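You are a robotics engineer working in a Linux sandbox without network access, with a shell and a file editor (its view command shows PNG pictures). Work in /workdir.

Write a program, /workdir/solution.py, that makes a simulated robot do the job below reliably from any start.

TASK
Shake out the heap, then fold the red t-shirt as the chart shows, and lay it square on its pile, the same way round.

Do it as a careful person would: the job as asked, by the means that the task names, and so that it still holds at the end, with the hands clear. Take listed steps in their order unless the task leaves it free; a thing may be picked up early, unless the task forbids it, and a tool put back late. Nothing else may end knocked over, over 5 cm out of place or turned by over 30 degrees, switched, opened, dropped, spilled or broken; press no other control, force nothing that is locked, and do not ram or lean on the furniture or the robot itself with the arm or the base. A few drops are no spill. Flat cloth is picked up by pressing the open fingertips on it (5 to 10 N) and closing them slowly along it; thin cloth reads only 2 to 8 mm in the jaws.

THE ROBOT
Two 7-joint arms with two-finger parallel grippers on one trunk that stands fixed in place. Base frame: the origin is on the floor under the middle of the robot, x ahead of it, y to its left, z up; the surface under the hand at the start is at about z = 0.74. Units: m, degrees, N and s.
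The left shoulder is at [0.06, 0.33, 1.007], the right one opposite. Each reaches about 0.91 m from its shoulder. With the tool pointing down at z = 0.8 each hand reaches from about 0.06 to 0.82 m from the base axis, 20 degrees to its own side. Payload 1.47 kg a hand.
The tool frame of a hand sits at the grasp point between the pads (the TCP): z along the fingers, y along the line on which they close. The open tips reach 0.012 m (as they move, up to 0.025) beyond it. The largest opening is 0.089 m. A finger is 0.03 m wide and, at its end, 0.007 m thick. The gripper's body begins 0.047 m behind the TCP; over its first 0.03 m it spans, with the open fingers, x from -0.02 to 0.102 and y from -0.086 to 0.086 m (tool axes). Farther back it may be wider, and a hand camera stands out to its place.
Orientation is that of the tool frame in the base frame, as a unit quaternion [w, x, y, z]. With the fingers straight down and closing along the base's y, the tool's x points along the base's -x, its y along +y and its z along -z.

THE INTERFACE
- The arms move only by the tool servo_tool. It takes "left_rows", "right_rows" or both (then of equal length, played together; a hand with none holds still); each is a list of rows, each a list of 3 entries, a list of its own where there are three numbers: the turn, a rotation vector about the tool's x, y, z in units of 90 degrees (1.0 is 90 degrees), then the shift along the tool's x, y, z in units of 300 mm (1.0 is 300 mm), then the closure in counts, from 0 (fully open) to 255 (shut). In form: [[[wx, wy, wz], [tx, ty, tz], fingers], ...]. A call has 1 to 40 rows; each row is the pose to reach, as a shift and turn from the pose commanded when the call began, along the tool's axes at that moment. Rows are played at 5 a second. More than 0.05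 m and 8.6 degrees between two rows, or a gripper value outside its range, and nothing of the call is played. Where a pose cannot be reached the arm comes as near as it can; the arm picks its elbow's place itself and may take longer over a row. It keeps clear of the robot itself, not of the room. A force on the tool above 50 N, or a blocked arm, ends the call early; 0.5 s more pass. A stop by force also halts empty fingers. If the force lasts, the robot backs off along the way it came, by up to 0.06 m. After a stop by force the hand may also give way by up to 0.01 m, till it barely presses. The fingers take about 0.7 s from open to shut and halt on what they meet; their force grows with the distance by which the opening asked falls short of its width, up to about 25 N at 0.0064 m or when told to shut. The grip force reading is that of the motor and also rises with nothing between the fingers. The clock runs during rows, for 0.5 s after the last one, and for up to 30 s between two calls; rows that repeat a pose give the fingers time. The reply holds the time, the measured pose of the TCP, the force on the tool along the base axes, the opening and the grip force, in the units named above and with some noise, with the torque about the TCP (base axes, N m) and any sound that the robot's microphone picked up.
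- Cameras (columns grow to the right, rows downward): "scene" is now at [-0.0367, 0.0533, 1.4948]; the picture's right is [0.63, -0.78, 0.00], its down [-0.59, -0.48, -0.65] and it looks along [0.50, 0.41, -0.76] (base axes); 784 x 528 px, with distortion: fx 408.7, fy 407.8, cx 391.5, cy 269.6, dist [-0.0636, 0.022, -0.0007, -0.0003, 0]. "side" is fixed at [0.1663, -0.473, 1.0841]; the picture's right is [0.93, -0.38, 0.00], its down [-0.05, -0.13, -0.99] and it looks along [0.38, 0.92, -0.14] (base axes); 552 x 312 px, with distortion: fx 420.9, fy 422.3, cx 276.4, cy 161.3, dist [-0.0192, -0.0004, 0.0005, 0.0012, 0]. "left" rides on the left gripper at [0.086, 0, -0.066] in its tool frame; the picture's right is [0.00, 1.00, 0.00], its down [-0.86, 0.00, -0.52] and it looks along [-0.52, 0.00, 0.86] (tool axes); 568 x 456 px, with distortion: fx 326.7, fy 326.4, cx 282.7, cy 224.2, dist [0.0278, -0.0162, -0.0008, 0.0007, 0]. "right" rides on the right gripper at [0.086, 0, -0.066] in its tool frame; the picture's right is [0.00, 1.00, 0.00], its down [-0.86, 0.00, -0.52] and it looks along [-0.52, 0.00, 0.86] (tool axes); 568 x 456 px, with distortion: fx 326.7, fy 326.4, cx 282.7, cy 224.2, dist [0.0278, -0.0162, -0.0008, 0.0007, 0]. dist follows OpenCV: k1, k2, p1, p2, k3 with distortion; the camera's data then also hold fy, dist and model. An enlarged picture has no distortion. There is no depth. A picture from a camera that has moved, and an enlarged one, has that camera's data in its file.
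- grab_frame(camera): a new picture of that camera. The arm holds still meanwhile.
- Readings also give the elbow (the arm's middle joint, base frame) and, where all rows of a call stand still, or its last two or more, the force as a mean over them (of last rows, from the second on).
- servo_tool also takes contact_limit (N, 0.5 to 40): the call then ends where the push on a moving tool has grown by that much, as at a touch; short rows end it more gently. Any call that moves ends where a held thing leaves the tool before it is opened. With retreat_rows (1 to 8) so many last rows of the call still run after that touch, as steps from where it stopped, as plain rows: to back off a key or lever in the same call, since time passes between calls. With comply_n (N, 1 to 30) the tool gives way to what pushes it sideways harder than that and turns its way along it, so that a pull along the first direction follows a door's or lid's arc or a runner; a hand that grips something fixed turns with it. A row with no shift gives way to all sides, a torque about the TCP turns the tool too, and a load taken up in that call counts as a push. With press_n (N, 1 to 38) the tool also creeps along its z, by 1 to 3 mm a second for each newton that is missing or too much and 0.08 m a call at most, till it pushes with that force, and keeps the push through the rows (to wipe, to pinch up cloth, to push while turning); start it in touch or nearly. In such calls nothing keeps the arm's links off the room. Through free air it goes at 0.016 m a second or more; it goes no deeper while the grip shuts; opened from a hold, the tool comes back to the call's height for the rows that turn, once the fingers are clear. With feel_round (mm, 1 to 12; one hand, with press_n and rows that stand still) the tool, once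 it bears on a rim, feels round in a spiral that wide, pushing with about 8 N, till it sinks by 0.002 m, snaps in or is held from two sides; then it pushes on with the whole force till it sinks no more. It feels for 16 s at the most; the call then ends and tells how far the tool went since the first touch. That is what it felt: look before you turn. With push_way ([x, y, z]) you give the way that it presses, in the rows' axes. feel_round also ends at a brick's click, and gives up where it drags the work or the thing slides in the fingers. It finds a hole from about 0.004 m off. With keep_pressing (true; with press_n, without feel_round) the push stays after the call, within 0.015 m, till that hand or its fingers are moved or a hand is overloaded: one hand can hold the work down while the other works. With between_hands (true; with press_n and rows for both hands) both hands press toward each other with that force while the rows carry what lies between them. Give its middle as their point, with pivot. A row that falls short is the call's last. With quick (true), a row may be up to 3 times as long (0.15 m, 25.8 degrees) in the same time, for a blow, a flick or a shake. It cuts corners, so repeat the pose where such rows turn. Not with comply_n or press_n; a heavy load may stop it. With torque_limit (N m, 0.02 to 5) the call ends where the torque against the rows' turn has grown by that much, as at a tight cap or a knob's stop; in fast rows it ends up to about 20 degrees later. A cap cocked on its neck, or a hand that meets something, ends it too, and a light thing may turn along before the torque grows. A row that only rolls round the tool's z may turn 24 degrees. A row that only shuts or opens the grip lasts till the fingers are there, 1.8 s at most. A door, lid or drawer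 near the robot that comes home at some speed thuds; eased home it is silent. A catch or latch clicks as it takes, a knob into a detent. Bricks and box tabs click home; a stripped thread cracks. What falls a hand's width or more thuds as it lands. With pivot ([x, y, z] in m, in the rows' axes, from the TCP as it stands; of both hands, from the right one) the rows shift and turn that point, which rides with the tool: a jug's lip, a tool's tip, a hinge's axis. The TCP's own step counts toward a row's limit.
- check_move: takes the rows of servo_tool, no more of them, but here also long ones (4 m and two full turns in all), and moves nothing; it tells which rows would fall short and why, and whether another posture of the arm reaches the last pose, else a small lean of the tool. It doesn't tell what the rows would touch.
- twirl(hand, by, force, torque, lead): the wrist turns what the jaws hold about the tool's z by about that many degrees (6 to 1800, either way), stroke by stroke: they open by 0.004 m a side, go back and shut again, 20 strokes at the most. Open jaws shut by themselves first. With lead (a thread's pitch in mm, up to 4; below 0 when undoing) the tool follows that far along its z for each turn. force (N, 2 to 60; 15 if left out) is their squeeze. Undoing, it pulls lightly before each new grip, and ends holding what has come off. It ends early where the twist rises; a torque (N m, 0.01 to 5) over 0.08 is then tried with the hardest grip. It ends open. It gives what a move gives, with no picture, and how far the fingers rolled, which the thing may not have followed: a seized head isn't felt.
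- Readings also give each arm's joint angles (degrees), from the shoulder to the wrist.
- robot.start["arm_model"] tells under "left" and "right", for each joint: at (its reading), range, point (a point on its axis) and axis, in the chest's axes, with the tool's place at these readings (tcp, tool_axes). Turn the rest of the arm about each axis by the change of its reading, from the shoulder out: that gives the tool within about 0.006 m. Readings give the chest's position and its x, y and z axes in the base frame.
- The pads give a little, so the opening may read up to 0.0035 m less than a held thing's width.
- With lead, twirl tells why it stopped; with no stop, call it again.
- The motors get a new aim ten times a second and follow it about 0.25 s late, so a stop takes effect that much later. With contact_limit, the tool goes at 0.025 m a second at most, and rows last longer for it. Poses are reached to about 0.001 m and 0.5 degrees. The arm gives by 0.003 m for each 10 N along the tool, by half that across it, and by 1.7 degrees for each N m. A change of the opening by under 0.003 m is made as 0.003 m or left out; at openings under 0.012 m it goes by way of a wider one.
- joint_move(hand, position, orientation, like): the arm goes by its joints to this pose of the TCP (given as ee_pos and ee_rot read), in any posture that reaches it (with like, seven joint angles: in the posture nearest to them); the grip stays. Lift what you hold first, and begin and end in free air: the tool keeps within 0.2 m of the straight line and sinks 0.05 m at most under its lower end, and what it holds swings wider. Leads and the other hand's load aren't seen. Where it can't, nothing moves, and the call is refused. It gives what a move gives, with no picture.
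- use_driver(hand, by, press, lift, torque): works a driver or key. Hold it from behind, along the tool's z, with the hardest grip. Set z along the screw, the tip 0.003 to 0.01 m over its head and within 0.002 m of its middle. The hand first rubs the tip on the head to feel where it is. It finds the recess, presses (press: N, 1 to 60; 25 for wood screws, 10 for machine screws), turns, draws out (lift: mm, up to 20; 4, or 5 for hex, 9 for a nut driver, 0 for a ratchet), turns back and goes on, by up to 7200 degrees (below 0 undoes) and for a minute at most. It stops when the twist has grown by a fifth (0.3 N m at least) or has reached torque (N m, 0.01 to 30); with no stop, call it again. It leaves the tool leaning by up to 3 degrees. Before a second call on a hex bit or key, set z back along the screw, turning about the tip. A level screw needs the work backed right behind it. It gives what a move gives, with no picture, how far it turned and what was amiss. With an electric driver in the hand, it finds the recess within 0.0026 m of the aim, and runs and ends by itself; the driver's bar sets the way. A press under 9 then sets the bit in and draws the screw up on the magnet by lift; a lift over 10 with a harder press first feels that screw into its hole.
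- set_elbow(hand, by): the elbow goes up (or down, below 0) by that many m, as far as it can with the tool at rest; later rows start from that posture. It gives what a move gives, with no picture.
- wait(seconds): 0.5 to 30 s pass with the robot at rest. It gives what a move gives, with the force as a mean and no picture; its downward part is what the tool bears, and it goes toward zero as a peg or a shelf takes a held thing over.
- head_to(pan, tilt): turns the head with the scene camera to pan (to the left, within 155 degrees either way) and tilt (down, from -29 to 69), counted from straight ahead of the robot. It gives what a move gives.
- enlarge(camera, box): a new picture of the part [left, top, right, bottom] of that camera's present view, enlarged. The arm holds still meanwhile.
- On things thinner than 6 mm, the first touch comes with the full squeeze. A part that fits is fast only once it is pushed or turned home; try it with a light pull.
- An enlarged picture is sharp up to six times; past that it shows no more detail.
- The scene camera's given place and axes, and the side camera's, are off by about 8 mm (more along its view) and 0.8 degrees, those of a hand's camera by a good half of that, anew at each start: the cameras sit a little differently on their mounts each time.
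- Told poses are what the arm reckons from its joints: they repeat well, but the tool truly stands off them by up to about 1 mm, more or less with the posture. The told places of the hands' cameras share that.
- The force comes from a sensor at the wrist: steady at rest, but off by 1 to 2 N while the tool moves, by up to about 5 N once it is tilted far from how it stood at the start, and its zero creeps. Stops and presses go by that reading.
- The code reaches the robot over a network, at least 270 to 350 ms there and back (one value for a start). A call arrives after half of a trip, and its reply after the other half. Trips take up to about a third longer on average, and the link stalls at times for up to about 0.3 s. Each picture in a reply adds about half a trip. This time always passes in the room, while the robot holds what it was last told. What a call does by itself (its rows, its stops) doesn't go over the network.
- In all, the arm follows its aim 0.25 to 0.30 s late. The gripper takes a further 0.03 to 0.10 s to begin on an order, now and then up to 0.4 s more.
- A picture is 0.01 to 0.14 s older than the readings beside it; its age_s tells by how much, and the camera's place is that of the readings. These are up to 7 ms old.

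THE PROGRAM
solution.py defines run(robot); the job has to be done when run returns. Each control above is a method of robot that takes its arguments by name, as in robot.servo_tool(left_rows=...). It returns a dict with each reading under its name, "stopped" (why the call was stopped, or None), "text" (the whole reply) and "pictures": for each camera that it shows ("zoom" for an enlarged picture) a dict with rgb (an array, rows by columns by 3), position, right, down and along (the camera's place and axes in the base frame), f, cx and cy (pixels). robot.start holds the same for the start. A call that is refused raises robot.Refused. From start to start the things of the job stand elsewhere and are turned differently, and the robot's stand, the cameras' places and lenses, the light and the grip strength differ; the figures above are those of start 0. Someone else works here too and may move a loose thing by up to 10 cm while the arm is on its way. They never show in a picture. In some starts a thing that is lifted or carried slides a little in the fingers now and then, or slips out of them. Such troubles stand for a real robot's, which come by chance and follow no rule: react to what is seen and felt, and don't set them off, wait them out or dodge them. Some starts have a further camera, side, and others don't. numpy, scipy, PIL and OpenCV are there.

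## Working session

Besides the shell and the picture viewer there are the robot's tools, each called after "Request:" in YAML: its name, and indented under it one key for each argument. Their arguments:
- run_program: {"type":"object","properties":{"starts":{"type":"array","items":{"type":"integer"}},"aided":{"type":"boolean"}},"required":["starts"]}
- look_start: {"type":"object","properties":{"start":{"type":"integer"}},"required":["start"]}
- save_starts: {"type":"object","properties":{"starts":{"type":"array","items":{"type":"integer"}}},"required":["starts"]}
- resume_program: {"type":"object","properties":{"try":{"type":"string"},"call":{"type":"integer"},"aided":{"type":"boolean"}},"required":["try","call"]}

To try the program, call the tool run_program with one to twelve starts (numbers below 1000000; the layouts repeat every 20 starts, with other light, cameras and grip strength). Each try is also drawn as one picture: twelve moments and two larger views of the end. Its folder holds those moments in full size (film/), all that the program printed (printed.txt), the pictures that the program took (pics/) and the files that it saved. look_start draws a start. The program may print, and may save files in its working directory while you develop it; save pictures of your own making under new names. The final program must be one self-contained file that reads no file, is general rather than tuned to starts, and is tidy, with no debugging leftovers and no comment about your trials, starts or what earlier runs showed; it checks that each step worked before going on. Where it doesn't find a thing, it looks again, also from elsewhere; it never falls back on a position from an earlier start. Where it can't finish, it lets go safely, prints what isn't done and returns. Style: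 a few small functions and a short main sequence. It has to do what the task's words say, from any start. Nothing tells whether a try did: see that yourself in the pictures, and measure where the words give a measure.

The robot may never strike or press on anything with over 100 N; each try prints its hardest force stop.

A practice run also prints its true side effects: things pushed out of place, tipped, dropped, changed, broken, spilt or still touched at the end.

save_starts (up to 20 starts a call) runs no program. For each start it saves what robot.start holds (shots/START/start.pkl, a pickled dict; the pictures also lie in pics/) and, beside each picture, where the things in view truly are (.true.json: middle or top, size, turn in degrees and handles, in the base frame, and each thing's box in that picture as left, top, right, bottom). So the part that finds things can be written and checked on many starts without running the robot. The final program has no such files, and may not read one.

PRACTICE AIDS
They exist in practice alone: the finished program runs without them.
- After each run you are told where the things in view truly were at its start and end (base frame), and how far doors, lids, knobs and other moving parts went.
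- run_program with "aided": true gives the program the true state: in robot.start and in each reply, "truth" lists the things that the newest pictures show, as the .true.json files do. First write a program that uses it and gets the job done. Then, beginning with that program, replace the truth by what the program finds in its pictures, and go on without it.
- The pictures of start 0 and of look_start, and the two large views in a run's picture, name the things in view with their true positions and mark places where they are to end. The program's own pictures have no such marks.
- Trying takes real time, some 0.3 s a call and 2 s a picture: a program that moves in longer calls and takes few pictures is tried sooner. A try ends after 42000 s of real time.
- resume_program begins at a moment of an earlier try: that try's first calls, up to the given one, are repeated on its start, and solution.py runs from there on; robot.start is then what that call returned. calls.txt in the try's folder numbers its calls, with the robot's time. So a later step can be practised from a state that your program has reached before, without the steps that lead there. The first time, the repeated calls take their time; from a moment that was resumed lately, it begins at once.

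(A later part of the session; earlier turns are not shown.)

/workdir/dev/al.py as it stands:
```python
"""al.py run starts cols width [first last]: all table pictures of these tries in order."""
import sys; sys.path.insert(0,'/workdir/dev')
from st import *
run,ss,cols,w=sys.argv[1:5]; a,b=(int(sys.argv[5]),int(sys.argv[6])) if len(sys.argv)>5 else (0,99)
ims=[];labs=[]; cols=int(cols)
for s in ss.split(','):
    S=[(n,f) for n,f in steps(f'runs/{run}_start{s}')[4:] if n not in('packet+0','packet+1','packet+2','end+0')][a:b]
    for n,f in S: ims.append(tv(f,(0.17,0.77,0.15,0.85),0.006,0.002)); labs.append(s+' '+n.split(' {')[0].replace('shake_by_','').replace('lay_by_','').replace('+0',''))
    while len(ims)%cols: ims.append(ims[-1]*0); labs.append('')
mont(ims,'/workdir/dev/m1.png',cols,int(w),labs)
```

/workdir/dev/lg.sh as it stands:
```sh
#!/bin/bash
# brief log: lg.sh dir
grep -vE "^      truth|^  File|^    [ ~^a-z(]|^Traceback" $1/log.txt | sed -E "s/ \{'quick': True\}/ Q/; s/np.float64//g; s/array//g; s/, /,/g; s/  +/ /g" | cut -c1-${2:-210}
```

View /workdir/dev/m1.png

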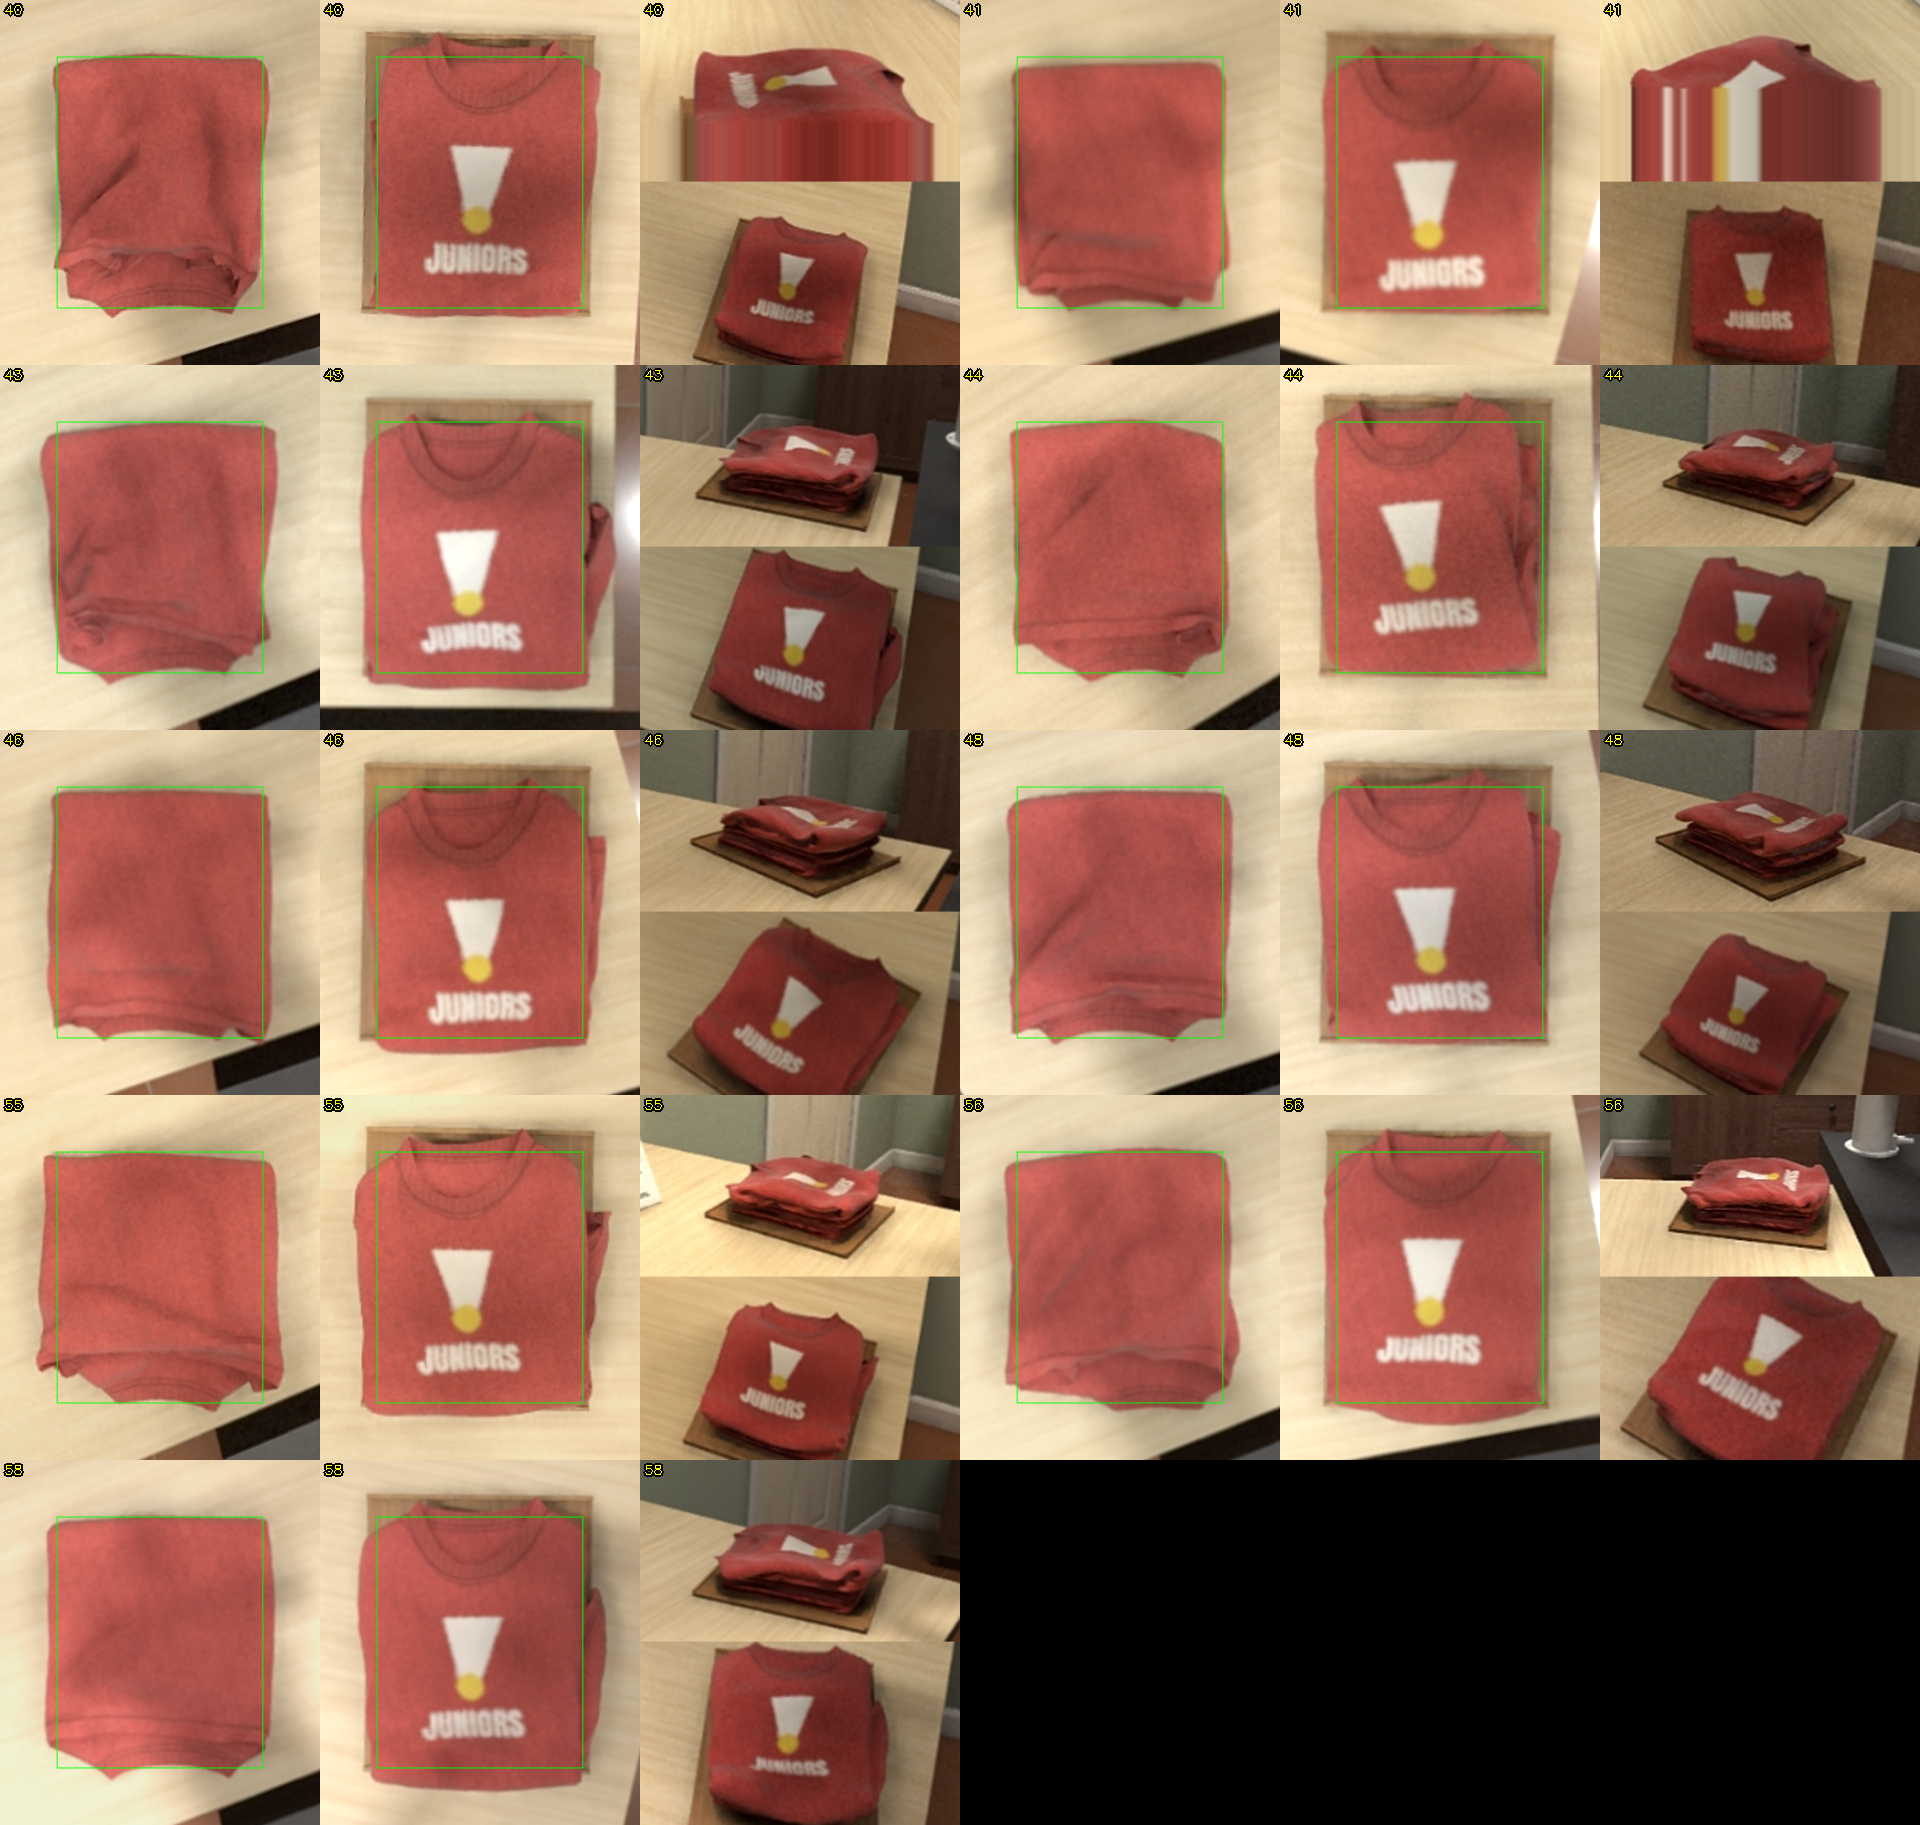

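```bash
cd /workdir && dev/lg.sh runs/013_start41 250 | awk '/STEP shake_by_ends0/{f=1} f{print; n++} n>17{exit}'; echo; dev/lg.sh runs/013_start46 250 | awk '/STEP hem fold/{f=1} f{print; n++} n>16{exit}'; python3 dev/al.py 013 41,49,51 11 175 0 11
```

```text
STEP shake_by_ends0 {'left': (([0.376,0.532]),-62),'right': (([0.492,0.321]),89)}
 t22.8 r97 n12 Q |l [0.387 0.517 0.758] e3 F[-0.1,-0.1,-0.1] o0.0349 q[-11,4,-18,148,3,28,-4] |r [0.493 0.339 0.762] e2 F[-0.1,0.3,-0.4] o0.0349 q[49,63,13,60,-18,33,19]
 t24.1 r161 n2 |l [0.385 0.516 0.746] e2 F[-0.3,-0.4,3.8] o0.0351 q[-11,6,-18,149,4,25,-4] |r [0.491 0.339 0.751] e1 F[-0.3,0.2,0.0] o0.0349 q[50,64,13,60,-19,32,20]
 t25.3 r212 n2 |l [0.386 0.516 0.745] e3 F[-0.5,-0.9,6.0] o0.0351 q[-11,6,-18,149,4,25,-5] |r [0.492 0.339 0.749] e1 F[0.0,0.1,-0.3] o0.0351 q[50,65,13,60,-19,32,20]
 t26.6 r259 n2 |l [0.386 0.516 0.745] e3 F[-0.6,-1.1,6.1] o0.0351 q[-11,6,-18,149,4,25,-5] |r [0.492 0.339 0.748] e3 F[-0.9,-0.3,2.8] o0.0351 q[50,65,13,60,-19,32,20]
 t28.2 r335 n4 |l [0.394 0.502 0.745] e5 F[-1.4,1.0,7.4] o0.0013 q[-10,6,-17,149,4,24,-2] |r [0.483 0.347 0.747] e2 F[0.5,-0.1,3.4] o0.0028 q[51,65,12,58,-19,33,21]
 t31.2 r430 n8 Q |l [0.438 0.484 1.2 ] e2 F[-0.1,-0.2,-0.4] o0.0008 q[-3,-6,-17,80,-2,106,-34] |r [0.402 0.314 1.208] e1 F[-0.2,0.4,-0.4] o0.002 q[54,25,12,58,-7,59,59]
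SETBACK shake_by_ends the cloth is not in the fingers
 t34.5 r497 n11 Q |l [0.3 0.721 1.09 ] e1 F[0.0,-0.2,-0.5] o0.0883 q[-22,-4,-34,99,-2,85,2]
 t40.7 r671 n26 Q |r [0.52 0.299 0.773] e1 F[-0.1,0.0,-0.6] o0.002 q[47,60,12,62,-16,38,8]
 t43.7 r741 n8 |r [0.513 0.291 0.873] e1 F[-0.2,0.7,-0.5] o0.05 q[46,50,14,64,-14,46,7]
 t46.0 r747 n7 Q |l [0.431 0.46 1.255] e1 F[0.5,-0.5,-0.1] o0.0883 q[-3,-28,-14,101,0,82,-17] |r [ 0.401 -0.22 1.071] e1 F[-0.2,0.1,-0.2] o0.0888 q[16,-23,1,121,0,83,-2]
PIC
STEP shake_by_ends1 {'left': (([0.39,0.5 ]),-63),'right': (([0.508,0.283]),108)}
 t50.2 r805 n12 Q |l [0.397 0.482 0.758] e2 F[-0.3,-0.4,1.6] o0.0356 q[-11,3,-13,150,2,28,1] |r [0.502 0.3 0.762] e1 F[-0.2,0.2,0.1] o0.0349 q[48,61,13,61,-15,42,21]
 t52.0 r894 n2 |l [0.4 0.482 0.747] e3 F[-0.6,-2.5,8.6] o0.036 q[-11,6,-13,149,3,25,0] |r [0.503 0.3 0.75 ] e1 F[0.0,0.1,0.0] o0.0349 q[48,62,12,61,-16,40,21]
 t53.3 r941 n2 |l [0.4 0.482 0.747] e4 F[-0.5,-2.6,8.6] o0.036 q[-11,6,-13,149,3,25,0] |r [0.503 0.3 0.747] e1 F[0.2,0.2,0.0] o0.0349 q[48,62,12,61,-16,40,21]
 t54.5 r1004 n2 |l [0.4 0.482 0.747] e4 F[-0.4,-2.7,8.5] o0.036 q[-11,6,-13,149,3,25,0] |r [0.503 0.301 0.746] e2 F[-0.6,-0.4,2.6] o0.0349 q[48,62,12,61,-16,40,21]

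STEP hem fold
folded Frame(origin=([0.432,0.429]),angle=(-17.611458799460426)) size [0.434 0.186] out [0.007 0.003] fill 0.992
spots [([0.213,0.071]),([ 0.221,-0.07 ])]
 t184.7 r3884 n12 Q |l [0.652 0.436 0.763] e2 F[-0.1,0.0,0.4] o0.0356 q[-15,51,4,70,4,74,59] |r [0.617 0.296 0.768] e2 F[-0.4,-0.5,0.2] o0.036 q[29,73,31,55,-11,22,-19]
 t185.9 r3921 n2 |l [0.651 0.434 0.749] e1 F[0.0,0.1,0.2] o0.0356 q[-15,52,4,71,4,72,58] |r [0.615 0.297 0.754] e0 F[-0.3,-0.2,0.2] o0.036 q[30,74,30,56,-11,19,-18]
 t187.2 r3964 n2 |l [0.651 0.434 0.747] e1 F[0.1,0.3,0.5] o0.0356 q[-15,52,4,71,4,72,58] |r [0.616 0.297 0.753] e2 F[-0.9,-0.7,2.9] o0.036 q[30,74,30,56,-11,19,-18]
 t188.5 r4004 n2 |l [0.652 0.434 0.747] e2 F[-0.8,0.0,3.1] o0.0356 q[-15,52,4,71,4,72,58] |r [0.616 0.297 0.753] e3 F[-1.6,-1.5,3.9] o0.036 q[30,74,30,56,-11,19,-18]
 t190.4 r4060 n4 |l [0.634 0.44 0.746] e1 F[0.8,-0.5,3.2] o0.004 q[-17,49,5,77,3,69,58] |r [0.602 0.306 0.754] e3 F[0.2,-0.5,3.5] o0.0043 q[31,73,30,58,-11,17,-17]
 t194.8 r4208 n17 |l [0.301 0.546 0.762] e0 F[-0.2,-0.2,2.2] o0.0036 q[-44,9,-4,139,11,54,11] |r [0.251 0.418 0.763] e2 F[0.5,0.6,1.6] o0.0043 q[64,61,17,63,-11,38,31]
 t197.0 r4276 n9 |l [0.293 0.549 0.761] e113 F[-0.1,0.4,0.0] o0.0297 q[-44,8,-4,139,10,53,10] |r [0.242 0.421 0.767] e111 F[-1.3,-0.1,0.7] o0.0304 q[65,60,17,63,-11,38,32]
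 STOP stopped in row 6 (left hand): the arm was blocked (arm near the other arm); the commanded pose is now the measured one
SETBACK hem_to_collar stopped in row 6 (left hand): the arm was blocked (arm near the other arm); the commanded pose is now the measured one
 t199.6 r4338 n8 |r [0.244 0.408 0.879] e2 F[-0.1,0.4,0.1] o0.0505 q[63,49,18,65,-9,48,32]
 t202.3 r4406 n8 |l [0.297 0.56 0.873] e1 F[-0.2,0.2,0.1] o0.0505 q[-44,-3,-6,132,7,72,13]
 t205.0 r4413 n9 Q |l [0.431 0.461 1.255] e1 F[-0.1,0.2,0.3] o0.0888 q[-26,-27,0,101,11,83,-25] |r [ 0.4 -0.22 1.069] e1 F[0.0,0.2,0.1] o0.0888 q[19,-24,-1,121,0,82,-2]
PIC
folded Frame(origin=([0.327,0.458]),angle=(-19.111458799460426)) size [0.21 0.192] out [0.007 0.002] fill 0.994
```

View /workdir/dev/m1.png

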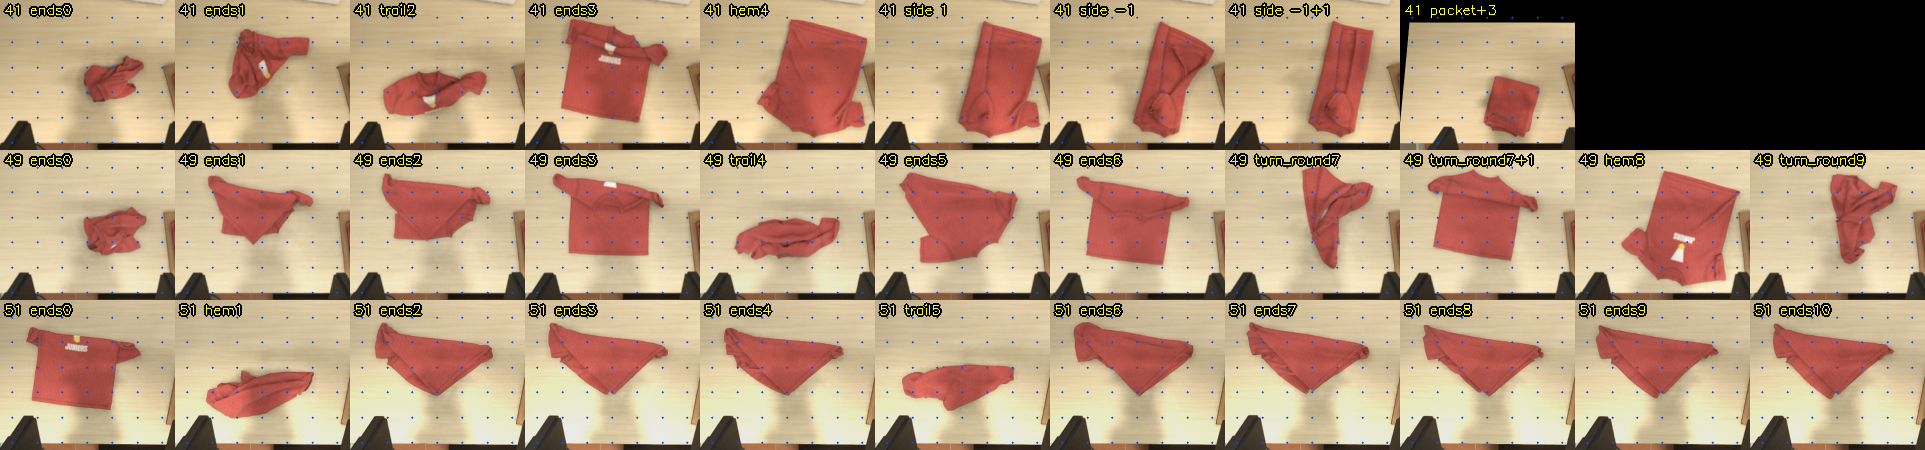

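```bash
cd /workdir && for s in 49 51 54 58; do echo == $s; grep -E "^STEP (shake|trail|turn_r|lay_by|take)|turned|SETBACK|pull" runs/013_start$s/log.txt | sed -E 's/array//g; s/np.float64//g; s/[(){}]//g; s/Spotxy=//g; s/(\.[0-9]{3})[0-9]+/\1/g' | awk '/pull/{p=$2" "$3; next} {if(p) printf " | pull %s",p; p=""; printf "\n%s",$0} END{print ""}' | cut -c1-140; done; python3 dev/al.py 013 54,58 9 210 7 16
```

```text
== 49

STEP shake_by_ends0 'left': [0.376, 0.528], -62, 'right': [0.494, 0.323], 95 | pull 0.242 0.6
SETBACK shake_by_ends the cloth is not in the fingers
STEP shake_by_ends1 'left': [0.488, 0.513], -132, 'right': [0.38 , 0.293], 75 | pull 0.421 3.0
STEP shake_by_ends2 'left': [0.656, 0.715], -131, 'right': [0.556, 0.304], 70 | pull 0.421 2.9
STEP shake_by_ends3 'left': [0.419, 0.672], -50, 'right': [0.56 , 0.294], 61 | pull 0.444 2.7
STEP trail4 'left': [0.666, 0.731], -142
STEP shake_by_ends5 'left': [0.374, 0.71 ], -68, 'right': [0.48 , 0.297], 120 | pull 0.431 2.9
STEP shake_by_ends6 'left': [0.321, 0.666], -44, 'right': [0.588, 0.293], 136 | pull 0.442 3.2
STEP turn_round7 'left': [0.646, 0.742], -112, 'right': [0.554, 0.298], 87
  turned 'left': [0.315, 0.45 ], inward=-44.083, 'right': [0.62 , 0.263], inward=114.255 | pull 0.416 7.7
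STEP lay_by_hem8 'left': [0.381, 0.694], -10, 'right': [0.334, 0.431], -10 | pull 0.275 0.6
STEP turn_round9 'left': [0.392, 0.664], -95, 'right': [0.252, 0.252], 52
  turned 'left': [0.317, 0.464], inward=-22.400, 'right': [0.618, 0.266], inward=114.110
== 51

STEP shake_by_ends0 'left': [0.376, 0.532], -62, 'right': [0.492, 0.322], 92 | pull 0.435 4.1
STEP lay_by_hem1 'left': [0.368, 0.711], -7, 'right': [0.336, 0.44 ], -7
SETBACK lay_by_hem the cloth is not in the fingers
STEP shake_by_ends2 'left': [0.364, 0.734], -71, 'right': [0.474, 0.309], 124 | pull 0.436 3.0
STEP shake_by_ends3 'left': [0.674, 0.732], -161, 'right': [0.542, 0.292], 69 | pull 0.45 0.8
STEP shake_by_ends4 'left': [0.672, 0.759], -142, 'right': [0.554, 0.291], 77 | pull 0.45 -0.3
STEP trail5 'left': [0.56, 0.29], 90
STEP shake_by_ends6 'left': [0.45 , 0.749], -113, 'right': [0.49 , 0.307], 124 | pull 0.44 2.9
STEP shake_by_ends7 'left': [0.656, 0.761], -117, 'right': [0.564, 0.29 ], 91 | pull 0.45 1.2
STEP shake_by_ends8 'left': [0.676, 0.76 ], -148, 'right': [0.552, 0.286], 78
STEP shake_by_ends9 'left': [0.662, 0.764], -133, 'right': [0.546, 0.288], 70 | pull 0.45 1.0
STEP shake_by_ends10 'left': [0.663, 0.762], -145, 'right': [0.556, 0.289], 73
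== 54

STEP shake_by_ends0 'left': [0.372, 0.527], -60, 'right': [0.494, 0.317], 92 | pull 0.436 3.2
STEP lay_by_hem1 'left': [0.364, 0.741], -11, 'right': [0.313, 0.469], -11
SETBACK turn_onto_pile the cloth is not in the fingers
SETBACK the shirt is not folded neatly
STEP trail0 'left': [0.478, 0.291], 125
STEP shake_by_ends1 'left': [0.402, 0.553], -105, 'right': [0.462, 0.295], 106 | pull 0.271 7.0
STEP shake_by_ends2 'left': [0.629, 0.522], -150, 'right': [0.312, 0.452], -13 | pull 0.328 20.2
STEP turn_round3 'left': [0.33 , 0.496], -5, 'right': [0.593, 0.266], 154
  turned 'left': [0.336, 0.482], inward=-18.307, 'right': [0.62 , 0.265], inward=101.592 | pull 0.357 4.0
STEP shake_by_ends4 'left': [0.646, 0.627], -145, 'right': [0.446, 0.248], 67 | pull 0.432 3.7
STEP shake_by_ends5 'left': [0.648, 0.737], -97, 'right': [0.566, 0.255], 78
== 58

STEP shake_by_ends0 'left': [0.374, 0.527], -61, 'right': [0.492, 0.317], 91 | pull 0.435 2.7
STEP shake_by_ends1 'left': [0.62 , 0.756], -86, 'right': [0.562, 0.307], 84 | pull 0.444 5.0
STEP lay_by_hem2 'left': [0.385, 0.725], -9, 'right': [0.342, 0.455], -9
STEP take_off
SETBACK the shirt is not on its pile
STEP trail0 'left': [0.579, 0.32 ], 159
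STEP shake_by_ends1 'left': [0.327, 0.646], -63, 'right': [0.468, 0.285], 116 | pull 0.421 4.7
STEP turn_round2 'left': [0.63 , 0.548], 161, 'right': [0.386, 0.326], 24
  turned 'left': [0.406, 0.468], inward=-2.043, 'right': [0.63, 0.26], inward=98.173 | pull 0.372 16.8
STEP shake_by_ends3 'left': [0.654, 0.628], -146, 'right': [0.414, 0.266], 57
```

View /workdir/dev/m1.png

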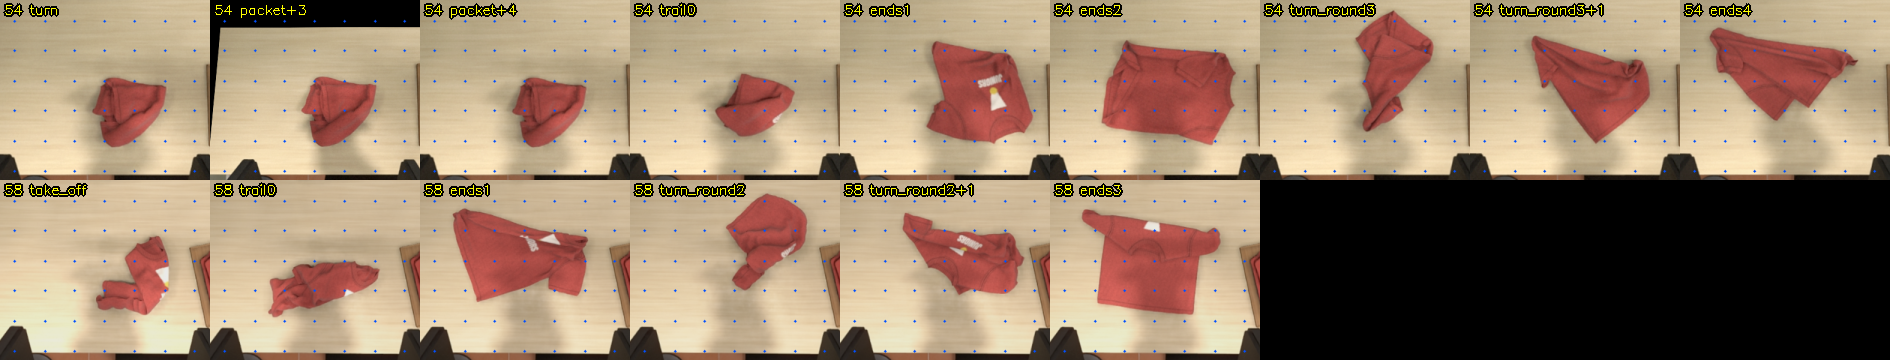

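```bash
cd /workdir && for s in 40 41 43 44 46 48 54 55 56 58; do echo == $s; grep -E "^STEP side|widths|^fold_in|^folded" runs/013_start$s/log.txt | sed -E 's/np.float64//g; s/array//g; s/Frame\(origin=//; s/, /,/g; s/  +/ /g; s/([0-9]\.[0-9]{3})[0-9]+/\1/g; s/ ends.*//' | awk '/STEP side 1/{k=1; next} /STEP side -1/{k=-1; print "line",$NF; next} /widths/{ if($2!=k) {last=$0; next} } /^folded/{ if(last) print " final" last; last=""; sub(/.*size/,"size")} {print}' | cut -c1-110; done; python3 dev/al.py 013 43,44,46,55 7 270 3 10
```

```text
== 40
fold_in [0.118 0.185] [0.118 0.007]
 widths 1 [87,88,87,85,84,85,86,88,90,90,91,91,93,95]
line 0.085
fold_in [ 0.118 -0.228] [0.118 0.037]
 widths -1 [83,82,85,87,89,90,92,97,99,102,104,107,109,113]
fold_in [ 0.408 -0.112] [ 0.409 -0.061]
 widths -1 [84,83,86,87,88,89,89,89,88,86,82,76,69,63]
 final widths 1 [83,86,85,84,83,81,82,83,84,85,84,82,85,85]
size [0.425 0.171] out [0.008 0.004] fill 0.976
size [0.217 0.178] out [0.006 0.005] fill 0.977
== 41
fold_in [0.118 0.194] [ 0.11 -0.002]
 widths 1 [90,91,91,90,88,90,90,90,92,94,93,93,95,95]
line 0.083
fold_in [ 0.118 -0.213] [0.11 0.027]
 widths -1 [93,93,90,86,84,83,83,91,101,114,136,144,137,42]
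fold_in [ 0.366 -0.145] [ 0.409 -0.024]
 widths -1 [92,94,91,88,88,86,85,84,85,84,82,80,76,74]
 final widths 1 [89,91,90,89,87,87,88,87,88,89,88,89,90,91]
size [0.432 0.175] out [0.008 0.005] fill 0.989
size [0.205 0.182] out [0.005 0.004] fill 0.989
== 43
fold_in [0.118 0.215] [ 0.118 -0.023]
 widths 1 [83,90,92,90,90,92,92,95,98,103,104,106,108,112]
fold_in [0.406 0.11 ] [0.407 0.068]
 widths 1 [83,90,91,90,90,91,92,94,95,96,93,89,82,84]
line 0.082
fold_in [ 0.118 -0.17 ] [ 0.118 -0.016]
 widths -1 [93,87,86,89,92,96,91,100,103,107,111,114,118,118]
fold_in [ 0.402 -0.119] [ 0.408 -0.058]
 widths -1 [95,90,89,91,93,94,95,95,94,91,86,81,80,73]
 final widths 1 [81,89,90,89,89,90,91,93,95,96,94,90,84,85]
size [0.426 0.184] out [0.008 0.004] fill 0.975
size [0.212 0.193] out [0.009 0.007] fill 0.961
== 44
fold_in [0.118 0.166] [0.11 0.026]
 widths 1 [80,88,87,87,86,88,89,90,91,110,130,150,132,84]
fold_in [0.355 0.144] [0.407 0.028]
 widths 1 [70,88,87,86,84,82,82,80,80,79,79,77,78,85]
line 0.085
fold_in [ 0.118 -0.216] [0.11 0.025]
 widths -1 [84,90,87,86,81,74,75,78,82,83,84,87,89,90]
 final widths 1 [59,85,84,86,84,84,85,85,85,85,84,82,82,89]
size [0.408 0.171] out [0.006 0.005] fill 0.973
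size [0.214 0.182] out [0.007 0.003] fill 0.965
== 46
fold_in [0.118 0.203] [ 0.118 -0.011]
 widths 1 [87,87,87,88,89,90,91,93,93,95,97,97,99,100]
line 0.083
fold_in [ 0.118 -0.212] [0.118 0.024]
 widths -1 [89,94,95,96,95,96,97,97,99,101,101,101,100,101]
 final widths 1 [85,88,90,88,86,87,87,87,87,88,89,88,89,88]
size [0.434 0.186] out [0.007 0.003] fill 0.992
size [0.21 0.192] out [0.007 0.002] fill 0.994
size [0.209 0.19 ] out [0.007 0.003] fill 0.995
== 48
fold_in [0.118 0.223] [ 0.118 -0.031]
 widths 1 [90,91,90,89,89,92,94,95,98,101,103,103,104,107]
line 0.083
fold_in [ 0.118 -0.213] [0.118 0.027]
 widths -1 [77,83,84,87,89,92,95,97,98,105,126,143,140,89]
fold_in [ 0.365 -0.144] [ 0.408 -0.029]
 widths -1 [75,81,84,86,88,90,93,96,95,96,96,94,93,91]
 final widths 1 [92,92,91,88,86,85,84,85,88,89,89,89,89,90]
size [0.428 0.182] out [0.009 0.004] fill 0.98
size [0.207 0.188] out [0.008 0.003] fill 0.986
== 54
fold_in [0.118 0.168] [0.118 0.024]
 widths 1 [79,78,79,80,81,81,85,87,88,98,122,146,133,89]
fold_in [0.374 0.149] [0.408 0.01 ]
 widths 1 [78,80,80,82,83,83,82,81,78,75,77,75,72,71]
line 0.087
fold_in [ 0.118 -0.174] [ 0.118 -0.02 ]
 widths -1 [99,104,102,96,97,97,98,102,106,124,132,133,138,89]
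fold_in [ 0.388 -0.137] [ 0.409 -0.055]
 widths -1 [99,104,104,99,101,103,103,104,104,105,102,99,95,93]
 final widths 1 [76,79,81,83,84,86,86,85,83,81,84,82,81,80]
size [0.427 0.186] out [0.007 0.003] fill 0.987
size [0.225 0.196] out [0.006 0.007] fill 0.964
size [0.216 0.208] out [0.008 0.009] fill 0.811
== 55
fold_in [0.118 0.21 ] [ 0.118 -0.018]
 widths 1 [73,83,82,88,88,88,88,94,97,100,101,102,102,105]
line 0.083
fold_in [ 0.118 -0.208] [0.118 0.02 ]
 widths -1 [95,97,98,99,99,99,99,100,102,104,106,108,109,109]
 final widths 1 [74,87,85,89,87,86,87,90,92,94,94,94,97,101]
size [0.426 0.196] out [0.012 0.009] fill 0.965
size [0.212 0.204] out [0.009 0.005] fill 0.967
== 56
fold_in [0.118 0.163] [0.11 0.029]
 widths 1 [91,93,92,90,89,90,91,90,100,117,135,156,148,75]
fold_in [0.362 0.156] [0.408 0.022]
 widths 1 [95,99,97,94,90,90,89,90,88,85,89,88,82,90]
line 0.081
fold_in [ 0.118 -0.172] [ 0.11 -0.012]
 widths -1 [95,102,96,87,86,85,84,88,93,108,120,131,137,70]
fold_in [ 0.377 -0.136] [ 0.407 -0.035]
 widths -1 [96,103,97,89,87,87,86,84,85,84,84,82,78,74]
 final widths 1 [90,95,94,91,90,91,91,92,92,90,95,94,89,96]
size [0.42 0.181] out [0.007 0.011] fill 0.981
size [0.219 0.192] out [0.004 0.007] fill 0.972
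== 58
fold_in [0.118 0.219] [ 0.118 -0.027]
 widths 1 [97,96,94,93,92,93,94,96,96,96,95,96,96,97]
line 0.081
fold_in [ 0.118 -0.189] [0.118 0.006]
 widths -1 [86,86,86,90,89,89,88,89,89,99,116,130,143,83]
fold_in [ 0.375 -0.137] [ 0.409 -0.039]
 widths -1 [86,87,86,89,89,88,87,88,89,90,93,94,93,94]
 final widths 1 [93,93,91,90,90,92,94,95,95,95,93,93,92,92]
size [0.427 0.183] out [0.01 0.003] fill 0.995
size [0.216 0.194] out [0.008 0.002] fill 0.985
```

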